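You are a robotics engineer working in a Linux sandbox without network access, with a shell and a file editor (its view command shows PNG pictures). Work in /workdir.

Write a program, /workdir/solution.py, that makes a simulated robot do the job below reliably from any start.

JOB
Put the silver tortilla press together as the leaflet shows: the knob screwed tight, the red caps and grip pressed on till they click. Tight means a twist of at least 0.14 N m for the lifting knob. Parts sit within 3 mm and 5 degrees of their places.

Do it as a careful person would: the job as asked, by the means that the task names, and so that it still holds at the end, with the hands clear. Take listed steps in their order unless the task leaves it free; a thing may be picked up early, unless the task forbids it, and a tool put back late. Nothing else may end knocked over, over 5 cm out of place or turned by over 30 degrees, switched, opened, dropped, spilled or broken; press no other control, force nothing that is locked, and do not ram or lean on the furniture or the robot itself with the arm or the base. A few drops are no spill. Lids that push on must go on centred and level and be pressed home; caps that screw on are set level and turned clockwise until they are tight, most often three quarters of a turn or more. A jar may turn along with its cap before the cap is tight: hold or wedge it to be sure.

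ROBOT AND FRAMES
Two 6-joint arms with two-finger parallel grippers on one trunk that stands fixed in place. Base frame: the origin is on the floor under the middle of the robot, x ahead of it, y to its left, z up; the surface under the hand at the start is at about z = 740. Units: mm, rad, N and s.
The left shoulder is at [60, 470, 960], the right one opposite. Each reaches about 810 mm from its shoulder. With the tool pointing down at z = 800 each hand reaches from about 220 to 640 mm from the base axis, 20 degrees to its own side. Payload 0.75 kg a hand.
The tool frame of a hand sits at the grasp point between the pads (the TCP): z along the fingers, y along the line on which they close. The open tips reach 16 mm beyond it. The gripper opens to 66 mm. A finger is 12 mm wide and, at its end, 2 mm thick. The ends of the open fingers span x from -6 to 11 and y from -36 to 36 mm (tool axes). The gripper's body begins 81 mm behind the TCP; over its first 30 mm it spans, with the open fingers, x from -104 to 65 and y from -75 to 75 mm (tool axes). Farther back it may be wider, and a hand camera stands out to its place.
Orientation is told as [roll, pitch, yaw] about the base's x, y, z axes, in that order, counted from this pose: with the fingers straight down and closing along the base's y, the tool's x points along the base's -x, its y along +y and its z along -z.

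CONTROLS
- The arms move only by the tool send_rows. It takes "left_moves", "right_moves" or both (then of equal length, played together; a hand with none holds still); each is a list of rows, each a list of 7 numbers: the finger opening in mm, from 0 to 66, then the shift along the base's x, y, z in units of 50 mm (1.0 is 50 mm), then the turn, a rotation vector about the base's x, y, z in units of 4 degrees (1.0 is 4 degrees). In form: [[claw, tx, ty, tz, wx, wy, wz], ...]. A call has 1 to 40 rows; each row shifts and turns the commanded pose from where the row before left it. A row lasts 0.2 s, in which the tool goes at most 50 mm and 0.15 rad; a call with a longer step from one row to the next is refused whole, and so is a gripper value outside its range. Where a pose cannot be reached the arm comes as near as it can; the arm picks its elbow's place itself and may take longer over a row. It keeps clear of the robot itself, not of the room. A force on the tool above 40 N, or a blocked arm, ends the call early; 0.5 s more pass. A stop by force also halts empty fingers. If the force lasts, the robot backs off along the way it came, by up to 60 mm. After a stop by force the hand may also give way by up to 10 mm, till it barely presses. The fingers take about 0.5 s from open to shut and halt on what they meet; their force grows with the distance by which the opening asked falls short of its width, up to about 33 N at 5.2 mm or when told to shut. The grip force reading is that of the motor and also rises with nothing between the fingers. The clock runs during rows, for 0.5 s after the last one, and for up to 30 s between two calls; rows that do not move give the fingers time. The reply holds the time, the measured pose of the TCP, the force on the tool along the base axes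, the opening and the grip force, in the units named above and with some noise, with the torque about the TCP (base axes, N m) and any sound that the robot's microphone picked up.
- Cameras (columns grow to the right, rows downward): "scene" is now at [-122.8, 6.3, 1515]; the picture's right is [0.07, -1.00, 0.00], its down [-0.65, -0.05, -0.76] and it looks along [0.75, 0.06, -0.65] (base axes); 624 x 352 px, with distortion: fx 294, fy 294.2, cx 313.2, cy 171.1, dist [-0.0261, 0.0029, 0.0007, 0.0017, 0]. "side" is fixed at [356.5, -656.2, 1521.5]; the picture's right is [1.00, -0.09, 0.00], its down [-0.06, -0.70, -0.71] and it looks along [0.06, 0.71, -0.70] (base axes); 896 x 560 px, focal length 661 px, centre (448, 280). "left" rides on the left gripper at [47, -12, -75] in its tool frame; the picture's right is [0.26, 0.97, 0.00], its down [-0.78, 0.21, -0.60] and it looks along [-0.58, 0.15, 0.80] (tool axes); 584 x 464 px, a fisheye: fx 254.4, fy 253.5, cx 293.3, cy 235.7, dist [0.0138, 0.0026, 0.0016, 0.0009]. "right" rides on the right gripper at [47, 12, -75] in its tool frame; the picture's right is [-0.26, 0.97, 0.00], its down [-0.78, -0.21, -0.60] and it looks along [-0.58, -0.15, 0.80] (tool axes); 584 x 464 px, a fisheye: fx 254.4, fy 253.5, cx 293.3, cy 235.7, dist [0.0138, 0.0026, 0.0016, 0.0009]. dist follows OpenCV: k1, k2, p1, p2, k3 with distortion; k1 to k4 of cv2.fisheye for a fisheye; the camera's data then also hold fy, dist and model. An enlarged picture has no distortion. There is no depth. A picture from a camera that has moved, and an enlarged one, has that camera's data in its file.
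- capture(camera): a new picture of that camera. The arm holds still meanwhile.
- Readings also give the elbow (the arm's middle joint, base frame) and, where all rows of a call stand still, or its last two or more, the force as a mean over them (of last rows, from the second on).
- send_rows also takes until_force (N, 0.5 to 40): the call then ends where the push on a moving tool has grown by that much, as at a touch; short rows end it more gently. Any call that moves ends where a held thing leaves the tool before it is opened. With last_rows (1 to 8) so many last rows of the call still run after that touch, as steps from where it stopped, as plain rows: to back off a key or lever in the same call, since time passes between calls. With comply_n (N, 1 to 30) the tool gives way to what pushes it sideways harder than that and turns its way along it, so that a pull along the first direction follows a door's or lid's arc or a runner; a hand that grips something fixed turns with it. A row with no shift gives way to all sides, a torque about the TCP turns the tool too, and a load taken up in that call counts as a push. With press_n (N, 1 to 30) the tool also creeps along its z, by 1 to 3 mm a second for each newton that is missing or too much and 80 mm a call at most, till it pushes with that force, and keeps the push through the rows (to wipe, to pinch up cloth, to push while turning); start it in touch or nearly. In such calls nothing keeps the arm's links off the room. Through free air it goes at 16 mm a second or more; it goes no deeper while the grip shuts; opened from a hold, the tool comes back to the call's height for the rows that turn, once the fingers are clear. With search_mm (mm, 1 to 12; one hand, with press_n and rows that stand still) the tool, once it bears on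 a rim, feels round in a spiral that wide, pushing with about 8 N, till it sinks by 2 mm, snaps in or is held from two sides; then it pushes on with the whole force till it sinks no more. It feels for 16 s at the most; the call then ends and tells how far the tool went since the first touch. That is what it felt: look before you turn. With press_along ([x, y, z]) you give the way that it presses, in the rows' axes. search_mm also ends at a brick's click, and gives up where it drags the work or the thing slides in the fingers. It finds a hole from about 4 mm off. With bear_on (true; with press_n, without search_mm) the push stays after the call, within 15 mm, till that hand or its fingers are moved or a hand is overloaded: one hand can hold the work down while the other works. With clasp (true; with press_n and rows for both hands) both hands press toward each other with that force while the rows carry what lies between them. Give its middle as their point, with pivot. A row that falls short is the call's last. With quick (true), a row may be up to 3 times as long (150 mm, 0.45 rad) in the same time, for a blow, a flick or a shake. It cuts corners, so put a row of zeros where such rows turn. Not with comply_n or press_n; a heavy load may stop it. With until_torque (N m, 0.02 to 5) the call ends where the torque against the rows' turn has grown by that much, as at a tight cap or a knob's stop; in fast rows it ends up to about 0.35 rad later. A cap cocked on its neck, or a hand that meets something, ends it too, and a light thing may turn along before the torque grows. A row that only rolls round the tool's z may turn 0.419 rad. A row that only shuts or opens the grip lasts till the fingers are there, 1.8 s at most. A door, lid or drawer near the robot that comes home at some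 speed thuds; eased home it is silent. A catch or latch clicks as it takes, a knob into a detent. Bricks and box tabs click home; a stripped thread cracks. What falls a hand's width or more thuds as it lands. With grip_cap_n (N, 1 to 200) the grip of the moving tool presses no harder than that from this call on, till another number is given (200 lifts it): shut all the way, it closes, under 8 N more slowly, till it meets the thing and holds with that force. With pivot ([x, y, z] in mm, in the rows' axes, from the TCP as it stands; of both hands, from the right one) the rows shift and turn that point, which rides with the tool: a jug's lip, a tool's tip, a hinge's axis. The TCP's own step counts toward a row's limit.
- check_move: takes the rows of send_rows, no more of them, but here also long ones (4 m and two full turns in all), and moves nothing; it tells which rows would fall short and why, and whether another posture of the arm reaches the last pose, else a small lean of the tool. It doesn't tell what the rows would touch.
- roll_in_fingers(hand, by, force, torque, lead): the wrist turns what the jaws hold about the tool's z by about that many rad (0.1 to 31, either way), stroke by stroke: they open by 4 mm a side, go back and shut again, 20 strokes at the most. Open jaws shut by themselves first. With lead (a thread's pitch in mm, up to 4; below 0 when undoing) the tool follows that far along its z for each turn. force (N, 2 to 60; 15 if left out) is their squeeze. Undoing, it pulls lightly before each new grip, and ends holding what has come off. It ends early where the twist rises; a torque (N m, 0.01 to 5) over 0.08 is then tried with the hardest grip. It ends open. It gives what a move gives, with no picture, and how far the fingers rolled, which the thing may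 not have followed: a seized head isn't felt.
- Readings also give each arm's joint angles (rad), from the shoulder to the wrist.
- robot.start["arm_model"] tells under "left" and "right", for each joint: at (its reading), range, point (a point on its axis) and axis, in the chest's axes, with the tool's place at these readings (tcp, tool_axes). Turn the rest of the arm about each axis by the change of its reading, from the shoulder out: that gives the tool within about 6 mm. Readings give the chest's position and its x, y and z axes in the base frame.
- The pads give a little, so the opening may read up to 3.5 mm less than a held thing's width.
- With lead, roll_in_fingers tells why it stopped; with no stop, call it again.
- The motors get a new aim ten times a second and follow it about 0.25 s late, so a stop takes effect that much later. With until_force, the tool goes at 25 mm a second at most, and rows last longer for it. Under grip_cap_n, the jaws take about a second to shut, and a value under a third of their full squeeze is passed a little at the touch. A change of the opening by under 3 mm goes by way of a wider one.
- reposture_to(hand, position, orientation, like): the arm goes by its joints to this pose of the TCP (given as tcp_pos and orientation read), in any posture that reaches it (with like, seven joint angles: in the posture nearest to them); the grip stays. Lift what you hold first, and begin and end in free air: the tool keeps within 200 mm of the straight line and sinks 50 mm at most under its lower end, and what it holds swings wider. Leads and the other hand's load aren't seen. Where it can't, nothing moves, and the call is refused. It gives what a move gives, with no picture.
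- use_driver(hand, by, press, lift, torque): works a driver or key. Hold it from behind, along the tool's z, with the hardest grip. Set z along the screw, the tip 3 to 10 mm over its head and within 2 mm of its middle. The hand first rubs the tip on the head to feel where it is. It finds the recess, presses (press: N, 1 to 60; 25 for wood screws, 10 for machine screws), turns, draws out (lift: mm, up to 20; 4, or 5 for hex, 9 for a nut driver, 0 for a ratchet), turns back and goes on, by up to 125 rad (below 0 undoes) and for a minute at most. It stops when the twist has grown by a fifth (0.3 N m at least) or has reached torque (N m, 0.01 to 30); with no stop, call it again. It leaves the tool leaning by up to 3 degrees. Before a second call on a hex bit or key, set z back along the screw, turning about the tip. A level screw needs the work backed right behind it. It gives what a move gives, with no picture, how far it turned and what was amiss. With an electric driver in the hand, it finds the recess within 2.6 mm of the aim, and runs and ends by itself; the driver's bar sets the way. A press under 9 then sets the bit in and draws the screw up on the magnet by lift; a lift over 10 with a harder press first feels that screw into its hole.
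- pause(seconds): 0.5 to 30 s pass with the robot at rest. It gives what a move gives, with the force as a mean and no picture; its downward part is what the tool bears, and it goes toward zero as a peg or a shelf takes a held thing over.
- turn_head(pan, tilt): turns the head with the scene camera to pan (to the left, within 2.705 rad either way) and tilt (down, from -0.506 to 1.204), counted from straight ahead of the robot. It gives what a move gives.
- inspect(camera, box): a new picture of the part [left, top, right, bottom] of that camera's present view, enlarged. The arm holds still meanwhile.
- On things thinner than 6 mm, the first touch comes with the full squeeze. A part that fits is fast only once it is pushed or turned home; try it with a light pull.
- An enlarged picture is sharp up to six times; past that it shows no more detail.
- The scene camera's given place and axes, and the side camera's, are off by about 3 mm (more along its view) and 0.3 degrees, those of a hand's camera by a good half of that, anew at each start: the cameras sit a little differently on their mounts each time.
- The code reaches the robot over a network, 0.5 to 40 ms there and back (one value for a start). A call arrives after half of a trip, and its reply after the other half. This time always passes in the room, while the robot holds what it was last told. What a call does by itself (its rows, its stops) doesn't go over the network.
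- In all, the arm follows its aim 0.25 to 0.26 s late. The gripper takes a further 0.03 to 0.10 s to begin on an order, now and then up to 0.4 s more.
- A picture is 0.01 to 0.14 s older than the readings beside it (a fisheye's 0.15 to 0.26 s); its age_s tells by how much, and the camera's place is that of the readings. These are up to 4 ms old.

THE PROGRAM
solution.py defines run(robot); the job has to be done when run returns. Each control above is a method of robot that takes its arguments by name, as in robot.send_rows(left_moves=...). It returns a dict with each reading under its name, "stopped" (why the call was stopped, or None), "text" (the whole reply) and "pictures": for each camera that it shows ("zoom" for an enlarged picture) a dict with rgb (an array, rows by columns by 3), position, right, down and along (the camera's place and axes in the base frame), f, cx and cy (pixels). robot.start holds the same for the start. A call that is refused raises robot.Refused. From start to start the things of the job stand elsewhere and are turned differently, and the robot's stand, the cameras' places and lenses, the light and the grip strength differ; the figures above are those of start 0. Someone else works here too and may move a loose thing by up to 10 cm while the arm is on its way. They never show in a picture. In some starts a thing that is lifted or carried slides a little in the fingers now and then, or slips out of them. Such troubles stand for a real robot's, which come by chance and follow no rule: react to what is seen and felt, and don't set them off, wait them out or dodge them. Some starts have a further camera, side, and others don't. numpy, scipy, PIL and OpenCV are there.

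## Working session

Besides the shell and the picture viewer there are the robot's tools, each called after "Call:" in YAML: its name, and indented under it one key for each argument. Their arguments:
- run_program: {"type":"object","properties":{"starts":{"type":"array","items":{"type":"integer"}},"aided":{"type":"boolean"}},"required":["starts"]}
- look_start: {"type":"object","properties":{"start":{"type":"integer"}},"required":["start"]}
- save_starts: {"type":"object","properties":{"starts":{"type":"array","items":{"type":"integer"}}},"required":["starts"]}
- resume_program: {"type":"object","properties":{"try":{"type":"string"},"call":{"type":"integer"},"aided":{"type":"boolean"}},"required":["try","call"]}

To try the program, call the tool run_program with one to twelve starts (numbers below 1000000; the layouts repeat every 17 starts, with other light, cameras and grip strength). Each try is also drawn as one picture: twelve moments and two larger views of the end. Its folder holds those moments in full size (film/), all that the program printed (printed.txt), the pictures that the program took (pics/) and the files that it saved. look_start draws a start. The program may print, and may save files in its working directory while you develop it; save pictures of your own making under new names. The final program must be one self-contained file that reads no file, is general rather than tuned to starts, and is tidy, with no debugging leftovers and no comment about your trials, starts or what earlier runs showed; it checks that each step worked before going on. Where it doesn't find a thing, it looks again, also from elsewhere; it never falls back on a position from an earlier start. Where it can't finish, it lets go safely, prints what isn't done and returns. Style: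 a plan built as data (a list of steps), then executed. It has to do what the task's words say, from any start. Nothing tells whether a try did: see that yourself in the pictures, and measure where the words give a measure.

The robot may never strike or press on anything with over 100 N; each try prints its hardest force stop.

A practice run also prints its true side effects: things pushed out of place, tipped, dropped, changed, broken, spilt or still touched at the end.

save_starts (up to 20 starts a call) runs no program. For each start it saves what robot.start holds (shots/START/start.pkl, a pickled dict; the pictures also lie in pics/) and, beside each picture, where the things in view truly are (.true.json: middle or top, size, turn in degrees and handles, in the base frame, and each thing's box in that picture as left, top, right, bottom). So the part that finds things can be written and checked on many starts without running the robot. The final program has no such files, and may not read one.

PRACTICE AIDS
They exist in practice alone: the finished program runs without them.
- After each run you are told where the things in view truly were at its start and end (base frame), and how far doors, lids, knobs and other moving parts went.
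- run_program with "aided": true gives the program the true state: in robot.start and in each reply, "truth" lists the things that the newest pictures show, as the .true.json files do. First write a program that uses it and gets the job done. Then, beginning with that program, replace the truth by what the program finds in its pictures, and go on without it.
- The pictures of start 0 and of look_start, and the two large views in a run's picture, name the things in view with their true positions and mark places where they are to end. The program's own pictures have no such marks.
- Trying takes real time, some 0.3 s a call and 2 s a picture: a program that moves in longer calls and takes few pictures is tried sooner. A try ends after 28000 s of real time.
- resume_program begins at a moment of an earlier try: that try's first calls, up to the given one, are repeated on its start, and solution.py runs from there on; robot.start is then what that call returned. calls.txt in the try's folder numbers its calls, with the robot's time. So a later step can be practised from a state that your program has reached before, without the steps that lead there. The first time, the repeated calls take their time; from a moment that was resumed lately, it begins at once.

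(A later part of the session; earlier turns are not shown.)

```bash
cd /workdir && cat src/k_job.py
```

```text
def approach(hand, hold, place, sights):
    """Brings the open fingers to a part, looking twice on the way. place() is the part's pose as then known."""
    hand.claw, before = hold.opening, back(place() @ hold.T, 50)
    higher = shifted(before, 40 * Z * (1.2 + before[2, 2]))
    hand.go(higher if sights[0].parent is None and hand.posture(higher, 0.5) is not None else before)
    look([hand], sights, LOST)
    hand.way_out = -45 * hand.now[:3, 2]
    hand.slide(back(place() @ hold.T, 22), within=1.5)
    look([hand], sights)
    hand.slide(place() @ hold.T, step=10.0, within=1.0)


def take(hand, part, hold):
    """Goes to a part and pinches it."""
    approach(hand, hold, lambda: part.world, [part])
    hand.pinch(hold.grasp)


def straighten(hand, part, hold):
    """Shuts the fingers where the lever or its grip belongs, which swings the lever to the middle."""
    base, lever = part.root, part if part.kind is LEVER else part.parent
    approach(hand, hold, lambda: base.world @ part.seat.on_base, [base])
    hand.pinch(hold.grasp)
    lever.T = lever.seat.T


def own(hand, part, hold):
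    """From now on the pinched part goes with the hand."""
    part.attach(hand.tool, inv(hold.grasp.T))
    hand.held, part.seat = part, None


def draw(hand, poses, force):
    """Slides the held part through poses of its own, leading with the force that this takes."""
    tools = [T @ inv(hand.held.T) for T in poses]
    hand.exert = hand.exert * Z + force * unit((tools[-1] - hand.now)[:3, 3] * (1, 1, 0))
    hand.slide(*tools, step=12.0, touching=True)


def release(hand, T):
    """Leaves the held part loose, where it rests at about T."""
    part = hand.held
    part.attach(None, T)
    hand.let_go()
    look([hand], [part], LOST)


def pick(hand, part, hold):
    lift = lift_of(part)
    hand.other.go_home()
    take(hand, part, hold)
    own(hand, part, hold)
    if hold.drag is not None:
        draw(hand, [hold.drag @ hold.turn], 0.4 * part.kind.weight)
    hand.exert, hand.way_out = part.kind.weight * Z, None
    hand.slide(shifted(hand.now, lift), step=10.0, within=4.0)
    look([hand], [part])


def put(hand, T):
    """Sets the held part down at T."""
    def tool(height):
        return shifted(T, height * Z) @ inv(hand.held.T)

    hand.go(tool(45))
    with suppress(Unseen):
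        look([hand], [hand.held])
    hand.slide(tool(10), step=12.0, within=2.0)
    hand.slide(tool(-8), step=4.0, touching=True)
    release(hand, T)


class Job:
    """The hands, the parts, and the moving of parts about the bench."""

    def __init__(self, robot):
        self.robot, self.room = robot, Room()
        self.hands = [Hand(robot, side, robot.start, self.room) for side in ('left', 'right')]
        self.hands[0].other, self.hands[1].other = self.hands[::-1]
        self.head = Head(robot, self.room)
        self.room.parts = [Part(kind) for kind in (BASE, UPPER, LOWER, LEVER, PIN, PIN, GRIP, KNOB, CAP, CAP)]
        self.base, self.upper = self.room.parts[:2]
        self.base.seat, self.station, self.attempt = BASE_SEAT, None, 0

    def seated(self, seat):
        return next((part for part in self.room.parts if part.seat is seat), None)

    def loose(self):
        return [part for part in self.room.parts if part.seat is None and part.parent is None]

    def obstacles(self, *without):
        return self.room.obstacles(*without, *(hand.tool for hand in self.hands))

    def fixtures(self):
        """The obstacles that cannot be moved aside."""
        return self.obstacles(self.base, *(p for p in self.loose() if not self.room.in_holder(p.kind, p.T)))

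    def zone(self):
        """The patch of the bench that is kept free for building."""
        return [shadow(apply(self.base.T if self.station is None else self.station, WORKSPACE))]

    def go_home(self):
        for hand in sorted(self.hands, key=lambda h: -h.now[2, 3]):
            hand.go_home()

    def survey(self):
        """Finds the base and all loose parts; what the head misses from three bearings, the hands look for."""
        self.go_home()
        missing, seen = [self.base] + self.loose(), False
        for pan in (0.15, -0.2, 0.5):
            if missing and self.head.overlook(pan):
                seen = True
                self.head.locate(missing)
                missing = [part for part in missing if not part.found]
        if not seen:
            raise Trouble('the parts board is not in sight')
        for hand, x, y in [(h, x, -h.chain.sign * y) for h in self.hands for y in (80, 330) for x in (330, 520)]:
            if missing:
                missing = self.search(hand, vec(x, y, TABLE), missing)
        self.go_home()
        if missing:
            raise Trouble(f'the {missing[0].name} is nowhere to be seen')

    def search(self, hand, spot, parts):
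        """Looks for parts with a hand's camera from high above a spot; gives those that it does not see."""
        T = lookout(hand, spot, Z, hand.other.spheres(hand.other.home), 200)
        if T is None:
            return parts
        hand.other.go_home()
        hand.go(T, 20.0)
        hand.read(self.robot.pause(seconds=0.5))
        view = true_view(hand.shot())
        for part in parts:
            for T in candidates([view], self.room, part)[:4]:
                best = examine(view, self.room, part, T, hand.shapes())
                if best.score > 0.8 * part.kind.score and not part.found:
                    part.T, part.found = best.T, True
        return [part for part in parts if not part.found]

    def glance(self, part):
        """Has the nearer hand look at a part from above, if it can."""
        hand = min(self.hands, key=lambda h: norm(h.chain.shoulder - part.middle))
        hand.other.go_home()
        T = lookout(hand, part.middle, Z, hand.other.body(), 50 + 0.7 * part.solid.radius)
        if T is not None:
            hand.go(T, 10.0)
            look([hand], [part], LOST)

    def look_over(self, *parts):
        """Has both hands look at the press, each from its own side, and at some of its parts."""
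        self.go_home()
        eyes, spot = [], apply(self.base.T, 40 * Z)
        for hand in self.hands:
            T = lookout(hand, spot, Z - 0.7 * hand.chain.sign * Y, hand.other.body(), 130)
            if T is not None:
                hand.go(T, 10.0)
                eyes.append(hand)
        if not eyes:
            raise Trouble('no hand can look at the press')
        look(eyes, [self.base, *parts], LOST)

    def confirm(self, part):
        """Looks again for a part that should be in its seat; if the press shows without it, it counts as loose."""
        try:
            self.look_over(part)
        except Unseen:
            if self.base.score > 0.6 * BASE.score and part.score < 0.4 * part.kind.score:
                part.attach(None)
                part.seat, part.fast, part.seen_close = None, False, False
            raise

    def goals(self, seat):
        """The holds that can put a part into its seat."""
        base = self.base.T if self.station is None else self.station
        for spare in (1.0, 0.4):
            found = seat_holds(self.hands, seat, base, self.fixtures(), spare)
            if found:
                break
        return found

    def small(self, but, socketed=False):
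        """The small loose parts; socketed: the pins that still stand in their sockets count too."""
        return [p for p in self.loose() if p.kind.round and p not in but and (socketed or not self.room.in_holder(p.kind, p.T))]

    def picks(self, part, zone, busy=()):
        """The holds that lift a part, once the small parts in its way are moved aside and it is slid within reach."""
        stuck = 0
        for _ in range(8):
            found = picks_of(self.hands, part, self.obstacles())
            if found:
                return found
            small = self.small([part, *busy], stuck > 0)
            bare = self.obstacles(*small)
            blocked = picks_of(self.hands, part, bare)
            slide = None if blocked else cheapest(slides_of(self.hands, part, self.obstacles()).values())
            if slide is not None:
                slide.hand.other.go_home()
                take(slide.hand, part, slide)
                own(slide.hand, part, slide)
                draw(slide.hand, [slide.drag], 0.4 * part.kind.weight)
                release(slide.hand, pose(part.world[:3, :3], (*part.world[:2, 3], slide.drag[2, 3])))
                continue
            hold = cheapest((blocked or slides_of(self.hands, part, bare)).values())
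            if hold is not None:
                lane = [shadow(below(hold.spheres, 780), part.points(), part.points(hold.drag))]
                blocker = min(small, key=lambda p: apart(lane, p.points()))
                self.park(blocker, zone + lane + [shadow(blocker.points())], [part, *busy])
            elif stuck > 1:
                break
            else:
                stuck += 1
                self.glance(part)
        raise Trouble(f'no hand can pick up the {part.name}')

    def hop(self, part, picks, goals, zone):
        plan = next_hop(self.room, part, picks, goals, zone)
        if plan is None:
            return False
        hold, T, there = plan
        pick(hold.hand, part, hold)
        put(hold.hand, T @ there.turn)
        return True

    def next_seat(self, kind):
        return next(seat for seat in SEATS if seat.kind is kind and self.seated(seat) is None)

    def park(self, part, zone, busy=(), ready=False):
        """Moves a part out of a zone, if possible to where it can be picked up for its seat without more ado.

        busy: the parts that it makes way for. ready: it has to lie so, even if it is out of the zone already."""
        goals = None
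        for _ in range(5):
            clear = not busy and self.room.in_holder(part.kind, part.T) or outside(zone, part.kind, part.T)
            if clear and not ready:
                return
            goals = goals or self.goals(self.next_seat(part.kind))
            picks = self.picks(part, zone, busy)
            if clear and (not goals or any(key in goals and picks[key].drag is None for key in picks)):
                return
            if not self.hop(part, picks, goals, zone):
                if clear:
                    return
                if not self.hop(part, picks, {}, zone):
                    break
        raise Trouble(f'there is no place to set the {part.name} aside')

    def clear(self, zone, but=None):
        """Moves all parts out of a zone, but for those that stand in their holders."""
        for part in sorted(self.loose(), key=lambda p: (p.kind.weight, p.middle[0])):
            if part is not but:
                self.park(part, zone)

    def fetch(self, seat):
        """Picks up a part for a seat, by way of other hands and grasps if need be; gives the hold for the seat."""
        self.clear(self.zone())
        goals = self.goals(seat)
        if not goals:
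            raise Trouble(f'no hand can put the {seat.kind.name} in its place')
        shoulder = cheapest(goals.values()).hand.chain.shoulder
        part = min((p for p in self.loose() if p.kind is seat.kind),
                   key=lambda p: norm(p.middle - shoulder) + 300 * (p.kind is CAP) * (1 - p.T[2, 2]))
        for _ in range(5):
            picks = self.picks(part, self.zone())
            key = min((k for k in picks if k in goals), key=lambda k: picks[k].cost + goals[k].cost, default=None)
            if key is not None:
                pick(key[0], part, picks[key])
                return goals[key]
            if not self.hop(part, picks, goals, []):
                break
        raise Trouble(f'the {part.name} cannot be grasped the way that its place needs')

    def put_away(self, hand):
        """Sets a held part down on a free spot, or else where it is."""
        part, key = hand.held, (hand, hand.grasp)
        obstacles = self.obstacles()
        for zone in (self.zone(), []):
            for T in rests(self.room, part, [hand], zone, 6):
                hold = best_hold(*key, part.kind, T, 45 * Z, obstacles, reach=LAY_REACH)
                if hold is not None:
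                    return put(hand, T @ hold.turn)
        raise Trouble(f'there is no place to put the {part.name} down')

    def lower(self, hand):
        """Lowers a held part straight down till it or the hand meets something, and lets it go."""
        body, obstacles, part = hand.body(), self.obstacles(), hand.held
        drop = next(d for d in range(0, 600, 3) if gap_to(body - (0, 0, d, 0), obstacles) < -3)
        with suppress(Trouble):
            hand.slide(shifted(hand.now, -drop * Z), step=6.0, touching=True)
        part.attach(None)
        part.seen_close = False
        hand.let_go()

    def free_hand(self, hand):
        """Gets a hand out of whatever it was doing."""
        part = hand.held
        if part is not None and (part is self.base or not hand.feels() or part.seat is not None):
            part.attach(None) if part.seat in (None, BASE_SEAT) else part.attach(self.seated(part.seat.on), part.seat.T)
            part.seen_close, hand.held = False, None
        if hand.held is None and hand.grasp is not None:
            hand.let_go()
        elif hand.way_out is not None:
            way_out, hand.way_out = hand.way_out, None
            hand.slide(shifted(hand.now, way_out), step=6.0, touching=True)

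    def recover(self):
        """After trouble, leaves the hands empty and clear."""
        for hand in sorted(self.hands, key=lambda h: h.held is not None):
            hand.exert, hand.wring = hand.exert * Z, 0.0
            with suppress(Trouble, self.robot.Refused):
                self.free_hand(hand)
        for hand in sorted(self.hands, key=lambda h: h.held is not None):
            for rid in (self.put_away, self.put_away, self.put_away, self.lower, self.lower):
                with suppress(Trouble, self.robot.Refused):
                    if hand.grasp is not None:
                        self.free_hand(hand)
                    if hand.held is not None:
                        rid(hand)
                    hand.go_home()
```

```bash
cd /workdir && cat src/k_hand.py src/k_look.py
```

```text
class Trouble(Exception):
    """A step did not go as planned."""


class Unseen(Trouble):
    """A part does not show in the pictures where it should."""


class Hand(Arm):
    """An arm in the room: where its fingers truly are, what they hold, and how to move without touching things."""

    def __init__(self, robot, side, reply, room):
        self.wrist = Frame(np.eye(4))
        self.tool = Frame(np.eye(4), parent=self.wrist)
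        self.fingers = [Frame(np.eye(4), parent=self.tool, solid=finger_solid(k)) for k in (1, -1)]
        self.palm = Frame(np.eye(4), parent=self.tool, solid=palm_solid())
        self.forearm = Frame(np.eye(4), solid=Solid(50.0).rod((0, 0, 0), Z, (-30, FOREARM + 30), 42).done())
        self.room, self.other, self.doubt = room, None, vec(4.0, 0.05)
        super().__init__(robot, side, reply)
        self.held = self.grasp = self.way_out = None
        self.lens = np.eye(4)
        self.mount = self.shot()[1].T
        self.home = self.posture(pose(rot(Z * 0.9 * self.chain.sign) @ DOWN, (270, -450 * self.chain.sign, 1040)))

    def read(self, reply):
        super().read(reply)
        self.room.hear(str(reply.get('heard')))
        self.wrist.T = self.T
        elbow, _, axes, _ = self.chain.links(self.q)
        self.forearm.T = pose(axes, elbow)
        for finger, k in zip(self.fingers, (1, -1)):
            finger.T = pose(None, k * self.width / 2 * Y)

    @property
    def now(self):
        return self.tool.world

    def posture(self, T, spare=0.0):
        """The posture for a true pose of the tool, the wrist well bent; None if there is none with that much to spare."""
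        T = T @ inv(self.tool.T)
        if self.chain.stretch(T) < 603 - 10 * spare:
            return next((q for q in self.chain.solve(T, 0.04 + 0.08 * spare) if q[4] > 0.2 + 0.1 * spare), None)

    def spheres(self, q, opening=None, load=None):
        """The arm, the hand and its load (points in the tool's frame) as spheres in the room."""
        elbow, wrist, _, T = self.chain.links(q)
        finger = FINGER + (0, (self.width if opening is None else opening) / 2, 0, 0)
        local = [finger, finger * (1, -1, 1, 1), PALM, [(*self.mount[:3, 3], 15)]]
        local = np.vstack(local + ([] if load is None else [load]))
        local[:, :3] = apply(T @ self.tool.T, local[:, :3])
        return np.vstack([local, as_spheres(np.linspace(wrist, elbow, 7), 40)])

    def load(self):
        """What is held, as small spheres in the tool's frame."""
        if self.held is not None:
            return as_spheres(self.held.points(self.held.T), 1.0)

    def route(self, goal):
        """Postures by which the arm gets to the goal clear of everything, or None."""
        obstacles, other, load = self.room.obstacles(self.tool, self.other.tool), self.other.body(), self.load()

        def gap(q):
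            s = self.spheres(q, max(self.width, self.claw), load)
            upper_arm = as_spheres(np.linspace(self.chain.shoulder, self.chain.links(q)[0], 7), 45)
            return min(gap_to(s, obstacles), gap_between(s, other) - 15, gap_between(s[:-7], upper_arm))

        def span(a, b):
            return norm((b - a) * (600, 600, 450, 160, 220, 110))

        def free(a, b):
            s, whole = 0.0, span(a, b) + 1e-6
            while s < whole:
                q = a + (b - a) * s / whole
                spare = gap(q) - min([margin] + [g + margin / 230 * span(q, end) for end, g in ends])
                if spare < 0:
                    return False
                s += max(12.0, spare)
            return True

        def raised(q):
            T = self.chain.forward(q)
            found = [self.chain.near(shifted(T, d), q, 0.05) for d in (55 * Z, 110 * Z, -70 * T[:3, 2])]
            return [p for p in found if p is not None] + [q + up for up in lifts]

        lifts = [vec(0, -0.16, 0, 0, 0.16, 0), vec(0, -0.32, 0.05, 0, 0.27, 0), vec(0, -0.55, 0.35, 0, 0.2, 0)]
        ways = [[]] + [[p] for q in (self.q, goal, (self.q + goal) / 2) for p in raised(q)]
        ways += [[a, *via, b] for a in raised(self.q) for b in raised(goal) for via in ([], [(a + b) / 2 + lifts[1]], [self.home])]
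        ways.sort(key=lambda way: sum(map(span, [self.q] + way, way + [goal])))
        noise = np.random.default_rng(0).normal(size=(120, 2, 6)) * (0.3, 0.2, 0.3, 0.4, 0.3, 0.5) + lifts[1]
        detours = [[raised(self.q)[0], self.q + a, goal + b, raised(goal)[0]] for a, b in noise]
        for margin, tried in ((28, ways), (16, ways + detours), (7, ways + detours)):
            ends = [(q, min(gap(q), margin) - 4) for q in (self.q, goal)]
            for way in tried:
                way = [np.clip(q, LIMITS[:, 0] + (0.05, 0.05, 0.05, 0.05, 2.0, 0.05), LIMITS[:, 1] - 0.05) for q in way]
                if all(map(free, [self.q] + way, way + [goal])):
                    return way + [goal]

    def shapes(self):
        return self.fingers + [self.palm, self.forearm]

    def body(self):
        return self.spheres(self.q, load=self.load())

    def forget(self):
        """How far the fingers lie from where they are read changes with the posture, all but their roll."""
        self.tool.T = pose(rot(rotvec(self.tool.T[:3, :3]) * (0.3, 0.3, 0.9)), 0.3 * self.tool.T[:3, 3])
        self.doubt = np.maximum(self.doubt, (4.0, 0.03))

    def carry_out(self, path, **options):
        if not self.follow(path, **options):
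            raise Trouble(f'the {self.side} hand fell short ({self.reply["stopped"] or "out of reach"})')

    def travel(self, q, within):
        way = None if q is None else self.route(q)
        if way is None:
            raise Trouble(f'the {self.side} hand ' + ('cannot reach so far' if q is None else 'finds no free way'))
        self.carry_out(self.sweep(way))
        self.settle(q, within)

    def go(self, T, within=4.0):
        """Travels to a pose by a free way."""
        self.forget()
        self.travel(self.posture(T), within)

    def go_home(self):
        if norm(self.q - self.home) > 0.15:
            self.forget()
            self.travel(self.home, 25.0)

    def straight(self, poses, step, start=None):
        """Postures along straight ways through true poses of the tool, or None."""
        path = []
        for T in poses:
            more = self.line(T @ inv(self.tool.T), step, 0.008 * step + 0.02, path[-1] if path else start)
            if more is None:
                return None
            path += more
        return path

    def slide(self, *poses, step=15.0, within=None, point=(0, 0, 0), touching=False):
        path = self.straight(poses, step)
        if path is None:
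            raise Trouble(f'the {self.side} hand cannot follow a straight way')
        self.carry_out(path, still=1 if within else 0, touching=touching)
        if within:
            self.settle(path[-1], within, point)

    def pinch(self, grasp, **options):
        """Shuts the fingers, a little higher if they catch on the bench, and checks that they meet the part."""
        self.grasp = grasp
        self.grip(0, **options)
        if self.reply['stopped']:
            self.slide(shifted(self.now, 1.5 * Z))
            self.grip(0, **options)
        if not self.feels():
            raise Trouble(f'the {self.side} fingers shut to {self.width:.0f} mm, not {grasp.width:.0f}')

    def feels(self):
        return -5.0 < self.width - self.grasp.width < 3.5

    def let_go(self, distance=45.0):
        """Opens the fingers and draws them off what they pinched."""
        self.relax()
        self.grip(min(66, self.grasp.width + 14))
        self.held = self.grasp = self.way_out = None
        self.slide(back(self.now, distance))

    def shot(self):
        """A picture of the hand's camera, with its frame."""
        view = View(self.robot.capture(camera=self.side)['pictures'][self.side])
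        return view, Frame(self.lens @ inv(self.T) @ view.T, parent=self.tool)

    def true_lens(self):
        """A held part lies midway between the pads: as far as it seems to lie aside, the camera sits off its place."""
        aside = pose(None, -0.5 * apply(self.held.T @ self.grasp.T, PINCH)[1] * Y)
        self.lens, self.held.T, self.tool.T = aside @ self.lens, aside @ self.held.T, self.tool.T @ inv(aside)
NEAR, FAR, LOST = 3.0, 15.0, 32.0
IN_FINGERS = (2.5, 1.0, 2.5, 0.03, 0.12, 0.03)


def slack(part, room, shift, span):
    """A frame at the point about which the part would turn, as loose as its pose is in doubt."""
    if isinstance(part.parent, Part):
        tip = pose(None, part.seat.tip)
        frame = Frame(part.T @ tip, part.seat.play, part.parent)
        frame.start = part.seat.T @ tip
        return frame
    if part.parent is not None:
        return Frame(pose(None, PINCH), IN_FINGERS, part.parent)
    spread = vec(3, 3, 1, 0.012, 0.012, 0.04) if span == NEAR else vec(4, 4, 1.5, 0.03, 0.03, min(7 / part.solid.radius, 0.2))
    spread[5] *= not part.kind.round or abs(part.T[2, 2]) < 0.9
    frame = Frame(pose(None, part.middle), spread, shift)
    if part.kind is BASE:
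        frame.start = room.standing(part.T) @ inv(part.T) @ frame.T
    return frame


def swings(part, hands):
    """The turns with which a part is sought by the hand that carries it and by any other: it may have swivelled
    between the fingers, or on what it stands on."""
    step, held, pads = 7 / part.solid.radius, any(hand.held is part for hand in hands), part.parent.world[:3, 1]
    options = (int(0.42 / step), pads), (int(step < 0.2 and (part.kind.round or not held)), pads if held else Z)
    return [[k * step * axis for k in range(-count, count + 1)] for count, axis in options]


def rummage(shots, lever, blockers):
    """Finds the lever where it lies in its fork; there it can only have slid along its bar and swung aside."""
    frame, found = lever.parent, []
    frame.T = frame.start
    slides, axes = np.arange(-22, 22.1, 0.5), frame.world[:3, :3]
    for yaw in np.arange(-4, 5) * 0.015:
        trial = swung(lever, yaw * axes[:, 2])
        scores = sum(sweep_scores(view, Frame(camera.world), trial, blockers, slides[:, None] * axes[:, 1], 1)
                     for view, camera in shots) - 0.002 * np.abs(slides)
        found.append((scores.max(), slides[scores.argmax()], yaw))
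    _, slide, yaw = max(found)
    frame.T = frame.start = frame.T @ pose(rot(yaw * Z), slide * Y)


def align(shots, hands, parts, span, floor):
    """Fits the hands, the parts and all that is joined to them to the pictures.

    Gives how well the parts show, 1 being a sure sighting; under the floor, the fit is undone."""
    room, both = hands[0].room, (hands[0], hands[0].other)
    bodies = [p for p in room.parts if any(p.root is q.root for q in parts)]
    before = [(f, f.parent, f.T) for f in bodies + [h.tool for h in hands]]
    shift = Frame(np.eye(4), (room.doubt, room.doubt, 0, 0, 0, 0) if span == LOST else None)
    frames = [slack(p, room, shift, span) for p in bodies]
    for part, frame in zip(bodies, frames):
        part.attach(frame)
    for hand in both:
        hand.tool.start, hand.tool.spread = hand.tool.T, np.repeat(hand.doubt, 3) if hand in hands else None
    blockers = [p for p in room.parts if p.found and p not in bodies] + both[0].shapes() + both[1].shapes() + [room.sockets]
    if span == NEAR:
        fit(shots, bodies, blockers, NEAR + 1)
    else:
        sought = [p for p in bodies if (p in parts or p.solid.radius > 60) and p.seat is not LEVER_SEAT]
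        track(shots, bodies, blockers, {p: swings(p, both) for p in sought}, span)
    for lever in (p for p in parts if p.seat is LEVER_SEAT):
        rummage(shots, lever, [b for b in bodies + blockers if b is not lever])
        fit(shots, bodies, blockers, 1.0)
    drift, shift.T = shift.T[:3, 3] * (1, 1, 0), np.eye(4)
    for part, (_, parent, _) in zip(bodies, before):
        part.attach(parent)
    quality = min(p.score / p.kind.score for p in parts)
    if quality < floor:
        for frame, _, T in before:
            frame.T = T
    elif span == LOST and any(p.root.parent is None for p in parts):
        room.shift(drift)
    return quality


def true_view(shot):
    view, camera = shot
    view.T = camera.world
    return view


def check_stance(hand, part, shot):
    """From close by, makes sure that a red or dark part lies the way round that the head saw."""
    best = examine(true_view(shot), hand.room, part, part.T, hand.shapes())
    part.seen_close = max(best.score, part.score) > 0.75 * part.kind.score
    if part.seen_close and best.score > part.score - 0.03 and best.T[:3, 2] @ part.T[:3, 2] < 0.85:
        part.T = best.T
        raise Trouble(f'the {part.name} lies another way round')


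def look(hands, parts, span=NEAR):
    """Takes pictures with the hands' cameras and learns from them where the fingers and the parts truly are."""
    reply = hands[0].robot.pause(seconds=0.5)
    for hand in hands:
        hand.read(reply)
        if hand.held is not None and not hand.feels():
            raise Trouble(f'the {hand.held.name} is no longer in the fingers')
    shots, floor, seen = [hand.shot() for hand in hands], 0.6, False
    for s, enough in ((NEAR, 0.75), (FAR, 0.6), (LOST, 0.6)):
        if s >= span:
            quality = align(shots, hands, parts, s, floor)
            if quality >= floor:
                floor, seen = quality + 0.1, True
            if floor >= enough + 0.1:
                break
    part = parts[0]
    if part.parent is None and part.seat is None:
        if part.solid.tone != 'any' and not part.seen_close:
            check_stance(hands[0], part, shots[0])
        part.missed = [] if seen else part.missed + [part.middle]
    if not seen:
        raise Unseen(f'the {min(parts, key=lambda p: p.score / p.kind.score).name} is not where it should be')
    for hand in hands:
        if hand.held in parts:
            hand.true_lens()
        if parts != [hand.held]:
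            hand.doubt = vec(2.0, 0.015)
```

```bash
cd /workdir && cat src/k_room.py src/k_kinds.py src/k_arm.py
```

```text
def balls(xs, ys, zs, r):
    """Spheres (x, y, z, r) that fill a box."""
    def spread(a, b):
        return np.linspace(a + r, b - r, int(np.ceil((b - a - 2 * r) / (1.4 * r) + 0.9))) if b - a > 2 * r else [(a + b) / 2]
    return [(x, y, z, r) for x in spread(*xs) for y in spread(*ys) for z in spread(*zs)]


def as_spheres(points, r):
    return np.c_[points, np.full(len(points), r)]


def finger_balls():
    found = []
    for z, r in ((15.5, 1.5), (11, 2), (5, 2.7), (-2, 3.6), (-11, 4.8), (-22, 6.2), (-35, 7.8), (-50, 10), (-66, 12)):
        s = min((17 - z) / 67, 1)
        found += balls((-4.5 - 24.5 * s, 6 + 22 * s), (r + 5.7 * s,) * 2, (z, z), r)
    return np.array(found)


FINGER = finger_balls()
PALM = np.array(balls((-24, 34), (-77, 77), (-102, -76), 13) + balls((-112, -63), (-24, 24), (-142, -93), 12)
                + [(0, 0, z, 34) for z in (-130, -165, -200)] + [(-48, 0, -122, 18)]) + (0, 0, 0, 6)


class Thing(Frame):
    """A part of the job or a piece of the room, at its pose in the room, in a hand or on another part."""

    def __init__(self, name, solid, T=np.eye(4), parent=None):
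        super().__init__(T, parent=parent, solid=solid)
        self.name = name

    def attach(self, parent, T=None):
        if T is None:
            T = self.world if parent is None else inv(parent.world) @ self.world
        self.T, self.parent = pose(rot(rotvec(T[:3, :3])), T[:3, 3]), parent

    def rides_on(self, frame):
        return self.parent is frame or (isinstance(self.parent, Thing) and self.parent.rides_on(frame))


def gap_to(spheres, obstacles, enough=60.0):
    """The least distance between the spheres and the (inverse pose, solid) obstacles."""
    gap = enough
    for back, solid in obstacles:
        p = apply(back, spheres[:, :3])
        near = np.maximum(solid.low - p, p - solid.high).max(1) < gap + spheres[:, 3]
        if near.any():
            gap = min(gap, (-solid.depth(p[near]) - spheres[near, 3]).min())
    return gap


def gap_between(a, b):
    return (cdist(a[:, :3], b[:, :3]) - a[:, 3:] - b[:, 3]).min()


class Part(Thing):
    def __init__(self, kind):
        super().__init__(kind.name, kind.solid)
        self.kind, self.seat, self.missed = kind, None, []
        self.found = self.seen_close = self.fast = False

    @property
    def root(self):
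        return self.parent.root if isinstance(self.parent, Part) else self

    @property
    def middle(self):
        return apply(self.world, self.solid.centre)

    def points(self, T=None):
        return apply(self.world if T is None else T, self.kind.points)


def shadow(*points):
    """The convex patch of the floor under the points."""
    return cv2.convexHull(np.vstack(points)[:, :2].astype(np.float32))


def below(spheres, height):
    """The middles of the spheres that reach below a height, or else of the lowest ones."""
    bottoms = spheres[:, 2] - spheres[:, 3]
    return spheres[bottoms < max(height, bottoms.min() + 10), :3]


def apart(zone, points):
    """The least distance of the points from a list of patches; negative within one."""
    return min([-cv2.pointPolygonTest(patch, (float(x), float(y)), True) for patch in zone for x, y, _ in points] + [1e3])


class Room:
    """Everything that the hands must keep clear of."""

    def __init__(self):
        self.table = Thing('table', block((0, 1200), (-1500, 1500), (600, TABLE)))
        trunk = Solid(300.0).box((-400, 192), (-900, 900), (600, 840)).box((-400, -10), (-250, 250), (840, 1800))
        for y in (-470, 470):
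            trunk.rod((60, y, 0), Z, (840, 1000), 70)
        self.fixed = [self.table, Thing('trunk', trunk.done())]
        self.board = Thing('board', BOARD)
        self.sockets = Thing('sockets', Solid(300.0), parent=self.board)
        for x in (-125, -65):
            self.sockets.solid.rod((x, -350, 0), Z, (BOARD_TOP, 796), 10.5)
        for y in (200, 300):
            self.sockets.solid.box((-92, -58), (y - 7, y + 7), (BOARD_TOP, 762))
        self.sockets.solid.rod((-124, 154, 0), Z, (BOARD_TOP, 772), 7).done()
        self.parts, self.drift, self.doubt, self.latched = [], np.zeros(3), 9.0, False

    def hear(self, sounds):
        """A part snaps as it goes home, and pops as it comes out again."""
        home, out = max(sounds.rfind('snap'), sounds.rfind('click')), sounds.rfind('pop')
        self.latched = self.latched if home == out else home > out

    def lay_out(self, T):
        """T: the middle of the board at floor level, y along its length. The rest of the bench is laid out by it."""
        self.board.T = T
        leaflet = Solid(300.0).prism((-205, 205), [(-180, TABLE), (-375, TABLE), (-375, 1040), (-345, 1040)], T=turn(90))
        self.fixed[2:] = [self.board, self.sockets] + [Thing(name, solid, np.eye(4), self.board) for name, solid in (
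            ('leaflet', leaflet.done()),
            ('wall', block((-800, 600), (585, 900), (0, 2000))), ('back wall', block((380, 900), (-2000, 900), (0, 2000))),
            ('jars', block((-158, -58), (-630, -460), (TABLE, 822))), ('boxes', block((-400, 200), (-1200, -615), (TABLE, 900))))]

    def shift(self, d):
        """Moves the board and all that stands loose to where the hands see them."""
        self.drift, self.doubt = self.drift + d, max(0.7 * self.doubt, 2.5)
        for thing in [self.board] + [p for p in self.parts if p.parent is None]:
            thing.T = shifted(thing.T, d)

    def obstacles(self, *without):
        """All but the given things and what rides on them."""
        return [(inv(t.world), t.solid) for t in self.fixed + [p for p in self.parts if p.found]
                if not any(t is w or t.rides_on(w) for w in without)]

    def riders(self, part):
        """(pose on the part, solid) of what rides on it."""
        return [(inv(part.world) @ p.world, p.solid) for p in self.parts if p.rides_on(part)]

    def holders(self, kind):
        """The poses in which the board's sockets and rests hold a part of this kind."""
        poses = {PIN: [pose(None, (x, -350, BOARD_TOP)) for x in (-125, -65)],
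                 LEVER: [pose(rot(Z * a), (-75, 266 - 94.5 * np.cos(a), 770)) for a in (np.pi, 0)]}
        return [self.board.T @ T for T in poses.get(kind, [])]

    def in_holder(self, kind, T):
        return any(norm(H[:3, 3] - T[:3, 3]) < 14 for H in self.holders(kind))

    def inward(self, p):
        """How far points lie within the board's edge."""
        return (vec(165, 390) - np.abs(apply(inv(self.board.T), p)[..., :2])).min(-1)

    def on_floor(self, p, radius=0.0):
        """The points of the board or the table under the given ones."""
        return p * (1, 1, 0) + np.where(self.inward(p) > -radius, BOARD_TOP, TABLE)[..., None] * Z

    def places(self, step):
        """A grid over the part of the bench where things of the job may lie."""
        p = apply(self.board.T, grid(X, Y, 570, step))
        x, y, _ = apply(inv(self.board.T), p).T
        return self.on_floor(p[(p[:, 0] > 190) & (x < 215) & (y < 540)])

    def settled(self, kind, T):
        """The pose in which a part at T would rest across the board's edge; None if it does not lie across it."""
        p, middle = apply(T, kind.points), apply(T, kind.solid.centre)
        floor = self.on_floor(p)[:, 2]
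        if np.ptp(floor):
            arms = np.c_[(p - middle)[:, :2], np.ones(len(p))]
            lift = linprog(Z, -arms, p[:, 2] - floor, bounds=[(-0.3, 0.3), (-0.3, 0.3), (None, None)]).x
            return pose(rot(np.cross(lift, Z)), middle + lift * Z) @ shifted(T, -middle)

    def standing(self, T):
        """The base's pose with its feet down, as seen from above the same."""
        flat = pose(rot(Z * np.arctan2(T[1, 0], T[0, 0])), T[:3, 3] * (1, 1, 0))
        z = self.on_floor(apply(flat, FEET), 7.0)[:, 2]
        slope = z @ FEET / (4 * 56 ** 2)
        return shifted(flat @ pose(rot(np.cross(slope, Z))), z.mean() * Z)
PINCH = vec(0.7, 0, 11)


class Grasp:
    """The tool's pose on a part, with the pads pinching it at a point where it is so wide; a shallow one has a cost."""

    def __init__(self, point, approach, closing, width, slant, cost=0):
        R = tool_frame(approach, closing)
        self.T, self.width, self.slant, self.cost = pose(R, point - R @ PINCH), width, slant, cost


def lean(degrees, toward):
    return np.sin(np.radians(degrees)) * toward - np.cos(np.radians(degrees)) * Z


def flat_grasps(point, closing, width, slants, roll=0):
    """Pinches of two upright faces, the hand either way round."""
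    R = rot(np.cross(Z, closing) * np.radians(roll))
    return [Grasp(point, R @ lean(a, np.cross(Z, closing)), k * R @ closing, width + abs(roll) / 5, a, abs(roll) / 7)
            for a in slants for k in (1, -1)]


def round_grasps(height, width, slants, cost=0):
    """Pinches of a round part; at slant 0 the fingers point along it, to the end that goes on first."""
    return [Grasp(height * Z, lean(a, X), Y, width, a, cost) for a in slants]


class Kind:
    """A sort of part: its shape, its weight, the score of a sure sighting, the tilts at which it rests, the turns
    that leave it the same, its grasps, further grasps that only serve to slide it, and the piece of it that has a tone."""

    def __init__(self, name, solid, weight, score, tilts, turns, grasps, hauls=(), patch=None):
        self.name, self.solid, self.weight, self.score, self.tilts = name, solid, weight, score, tilts
        self.turns, self.grasps, self.hauls, self.patch = np.array(turns), grasps, hauls, patch or solid
        self.points = solid.edges[::len(solid.edges) // 90 + 1, :3]
        self.round = len(turns) > 2

    def stands(self, step, tilts=None):
        """Its resting poses about the origin, a step in degrees apart."""
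        found = []
        for tilt in self.tilts if tilts is None else tilts:
            for yaw in [0] if self.round and tilt % 180 == 0 else np.arange(0, 360, step):
                R = rot(Z * np.radians(yaw)) @ rot(X * np.radians(tilt))
                x, y, _ = R @ self.solid.centre
                found.append(pose(R, (-x, -y, -(self.solid.edges[:, :3] @ R[2]).min())))
        return found


def both_ways(*angles):
    return [k * a for a in angles for k in ((1, -1) if a else (1,))]


LEANS, SLANTS = both_ways(0, 15, 30, 40, 50, 58), both_ways(0, 20, 40, 48, 60, 75, 90, 115, 135, 150, 180)
SAME, ROUND = [turn(0)], [turn(a) for a in range(0, 360, 15)]
BASE = Kind('base', base_solid(), 16, 0.48, (0,), SAME, [],
            flat_grasps(vec(0, -FORK, 56), X, 48.4, LEANS) + flat_grasps(vec(0, FORK, 38), X, 48.4, LEANS))
LOWER = Kind('lower plate', lower_solid(), 1.2, 0.72, (0,), [turn(0), turn(180)], flat_grasps(vec(97, 0, 15), X, 12.1, LEANS))
UPPER = Kind('upper plate', upper_solid(), 6.4, 0.62, (0,), SAME, flat_grasps(vec(0, 12, 22), X, 11.6, LEANS),
             [g for roll in (0, 14, -14) for point, width in ((vec(0, 12, 27), 11.6), (vec(0, -58, 26), 11.6), (vec(0, 110, 13), 32))
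              for g in flat_grasps(point, X, width, LEANS[3:], roll)])
LEVER = Kind('lever', lever_solid(), 0.9, 0.62, (-1.4,), [turn(0), pose(rot(Y * np.pi))],
             flat_grasps(vec(0, 35, -1), X, 13.8, LEANS)[1::2], flat_grasps(vec(0, 135, -1), X, 13.8, LEANS),
             patch=Solid(6.0, 'grey').box((-5, 5), (30, 200), (5, 7)).done())
PIN = Kind('pin', pin_solid(), 0.3, 0.54, (83.3,), ROUND, round_grasps(74, 21.8, SLANTS[:-6]),
           patch=Solid(1.6, 'dark').rod((0, 0, 0), Z, (60, 80), 10.9).done())
CAP = Kind('cap', cap_solid(), 0.1, 0.66, (0, 90, 180), ROUND,
           round_grasps(13, 21.8, SLANTS[:-8]) + round_grasps(7, 21.8, SLANTS[-6:-1]) + round_grasps(17.5, 21.8, both_ways(45, 55), 6))
GRIP = Kind('grip', grip_solid(), 0.3, 0.75, (0, 90), ROUND, round_grasps(50, 24, SLANTS[:-6]))
KNOB = Kind('knob', knob_solid(), 0.2, 0.58, (0, 69.5, 90, 180), ROUND,
            round_grasps(22.5, 29.6, SLANTS[:-6]) + round_grasps(17, 29.6, SLANTS[-6:-2]))
FEET = np.array([(x, y, 0.0) for x in (-56, 56) for y in (-56, 56)])
BOARD = Solid(12.0).box((-165, 165), (-390, 390), (TABLE, BOARD_TOP), 1.0, 0.3).done()
STIFFNESS = vec(150, 140, 200, 45, 100, 11) * 1e3
BAND = vec(2.5, 18.5, 5.5, 1.5, 2, 1) * 1e-3


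class Arm:
    """One arm: keeps the commanded pose, and leads each joint by its friction and by what the tool is to
    exert: a force (N) and a torque about the vertical (wring, N mm)."""

    def __init__(self, robot, side, reply):
        self.robot, self.side, self.chain = robot, side, Chain(side)
        self.claw, self.trim = 66.0, np.zeros(6)
        self.exert, self.wring = np.zeros(3), 0.0
        self.read(reply)
        self.resync()

    def rest(self, q=None):
        """Takes note that the robot aims at the posture, or else about where the arm is, as it does after a stop."""
        self.aim, self.lead, self.heading = (self.q if q is None else q) + self.trim, -self.trim, np.zeros(6)
        self.adrift = q is None

    def band(self, q):
        """How far each joint trails its aim for friction; the shoulder's grows with its load."""
        load = 3.8e-5 * (self.chain.leverage(self.chain.forward(q)) - 450) + 5e-4 * max(self.exert[2], 0)
        return BAND + vec(0, load, 0, 0, 0, 0)

    def read(self, reply):
        s = self.side
        self.reply = reply
        self.T = pose(Rotation.from_euler('xyz', reply[s + '_orientation']).as_matrix() @ DOWN, reply[s + '_tcp_pos'])
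        self.q = np.delete(reply[s + '_joint angles'], 2)
        self.twist = -float(self.T[:3, 2] @ reply[s + '_wrist_torque'])
        self.width = reply[s + '_gripper_width']

    def rows(self, aims):
        """The rows that take the command through the aims."""
        rows, T = [], self.chain.forward(self.aim + self.lead)
        for q in aims:
            self.aim, self.lead = q, np.r_[self.exert, self.wring * Z] @ self.chain.jacobian(q) / STIFFNESS
            N = self.chain.forward(q + self.lead)
            d, w = N[:3, 3] - T[:3, 3], rotvec(N[:3, :3] @ T[:3, :3].T)
            rolls = norm(d) < 0.01 and norm(np.cross(w, N[:3, 2])) < 1e-5
            n = int(max(1, np.ceil(norm(d) / 49), np.ceil(norm(w) / (0.41 if rolls else 0.147))))
            rows += [[float(self.claw), *(d / n / 50).tolist(), *(np.degrees(w) / n / 4).tolist()]] * n
            T = N
        return rows

    def send(self, rows, **options):
        self.read(self.robot.send_rows(**{self.side + '_moves': rows}, **options))
        return self.reply

    def follow(self, path, still=0, touching=False, **options):
        """Plays a path of postures, one a row; tells whether it ran to its end."""
        if self.adrift and not touching:
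            self.resync()
        turned_at, heading, aims = self.q.copy(), self.heading.copy(), []
        q, aim, band = self.q, self.aim, self.band(path[-1])
        for p in path:
            moves = np.abs(p - q) > 0.9e-3
            turned_at = np.where(moves & (np.sign(p - q) != heading), q, turned_at)
            heading = np.where(moves, np.sign(p - q), heading)
            aim = np.where(moves, p + band * heading + self.trim, aim)
            q = np.where(moves, p, q)
            aims.append(aim)
        if not self.play(aims + aims[-1:] * still, **options):
            return False
        if not touching:
            moved = (self.q - turned_at) * heading > 2.2e-3
            lag = aim - self.trim - self.q
            self.trim = np.clip(self.trim + lag - np.where(moved, band * heading, np.clip(lag, -band, band)), -0.06, 0.06)
            heading = np.where(moved | (heading == self.heading), heading, 0)
        self.heading = heading
        return True

    def play(self, aims, **options):
        rows = self.rows(aims)
        for i in range(0, len(rows), 40):
            reply = self.send(rows[i:i + 40], **options)
            if reply['stopped'] or 'out of reach' in reply['text']:
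                self.rest() if reply['stopped'] else self.resync()
                return False
        return True

    def resync(self):
        """Sets the commanded pose to the measured one."""
        s, now, q = self.side, self.reply, self.chain.near(self.T, self.q)
        with suppress(self.robot.Refused):
            self.read(self.robot.reposture_to(hand=s, position=now[s + '_tcp_pos'], orientation=now[s + '_orientation'],
                                              like=now[s + '_joint angles']))
        self.rest(q)

    def line(self, T, step=30.0, turn=0.12, start=None):
        """Postures along the straight way to a pose, or None where the arm cannot follow it."""
        q = self.q if start is None else start
        A = self.chain.forward(q)
        d, w = T[:3, 3] - A[:3, 3], rotvec(T[:3, :3] @ A[:3, :3].T)
        n, path = int(max(1, np.ceil(norm(d) / step), np.ceil(norm(w) / turn))), []
        for k in range(1, n + 1):
            q = self.chain.near(between(A, T, k / n), q)
            if q is None:
                return None
            path.append(q)
        return path

    def sweep(self, postures, step=42.0, turn=0.135):
        """Postures along the way by the joints through the given ones, eased at both ends."""
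        knots = [self.q] + list(postures)
        fine = np.vstack([self.q] + [np.linspace(a, b, 13)[1:] for a, b in zip(knots, knots[1:])])
        poses = [self.chain.forward(q) for q in fine]
        cost = [max(norm(b[:3, 3] - a[:3, 3]) / step, norm(rotvec(b[:3, :3] @ a[:3, :3].T)) / turn,
                    np.abs(p - q).max() / 0.25, 1e-6) for a, b, p, q in zip(poses, poses[1:], fine, fine[1:])]
        s = np.r_[0, np.cumsum(cost)]
        speed = np.r_[0.45, np.ones(max(0, int(np.ceil(s[-1] - 0.9)))), 0.45]
        at = np.cumsum(speed) / speed.sum() * s[-1]
        return list(np.column_stack([np.interp(at, s, fine[:, j]) for j in range(6)]))

    def settle(self, q, within=1.0, point=(0, 0, 0), tries=4):
        """Corrects the posture till a point of the tool is read within so many mm of its place.

        Small errors are made up without the shoulder, which has the most friction."""
        for _ in range(tries):
            J = self.chain.jacobian(q)
            J = np.vstack([J[:3] + np.cross(J[3:].T, self.T[:3, :3] @ point).T, 45 * J[3:]])
            e = J @ (q - self.q)
            if norm(e) < 1.2 * within:
                break
            step = q - self.q
            if abs(step[1]) < 0.008:
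                J[:, 1] = 0
                step = np.linalg.solve(J.T @ J + 150 * np.eye(6), J.T @ e)
            if not self.follow([self.q + 0.85 * step], still=1):
                break

    def roll(self, angle, step, **options):
        """Turns the last joint alone, clockwise as seen along the tool, to the angle."""
        goal = np.r_[self.aim[:5], self.chain.sign * angle]
        return self.play(np.linspace(self.aim, goal, int(norm(goal - self.aim) / step) + 2)[1:], **options)

    def relax(self):
        """Stops pushing on whatever is touched."""
        self.exert, self.wring = np.zeros(3), 0.0
        self.play([self.q + self.trim] * 2)
        self.heading = np.zeros(6)

    def grip(self, claw, **options):
        self.claw = claw
        if self.send([[float(claw), 0, 0, 0, 0, 0, 0]], **options)['stopped']:
            self.rest()
```

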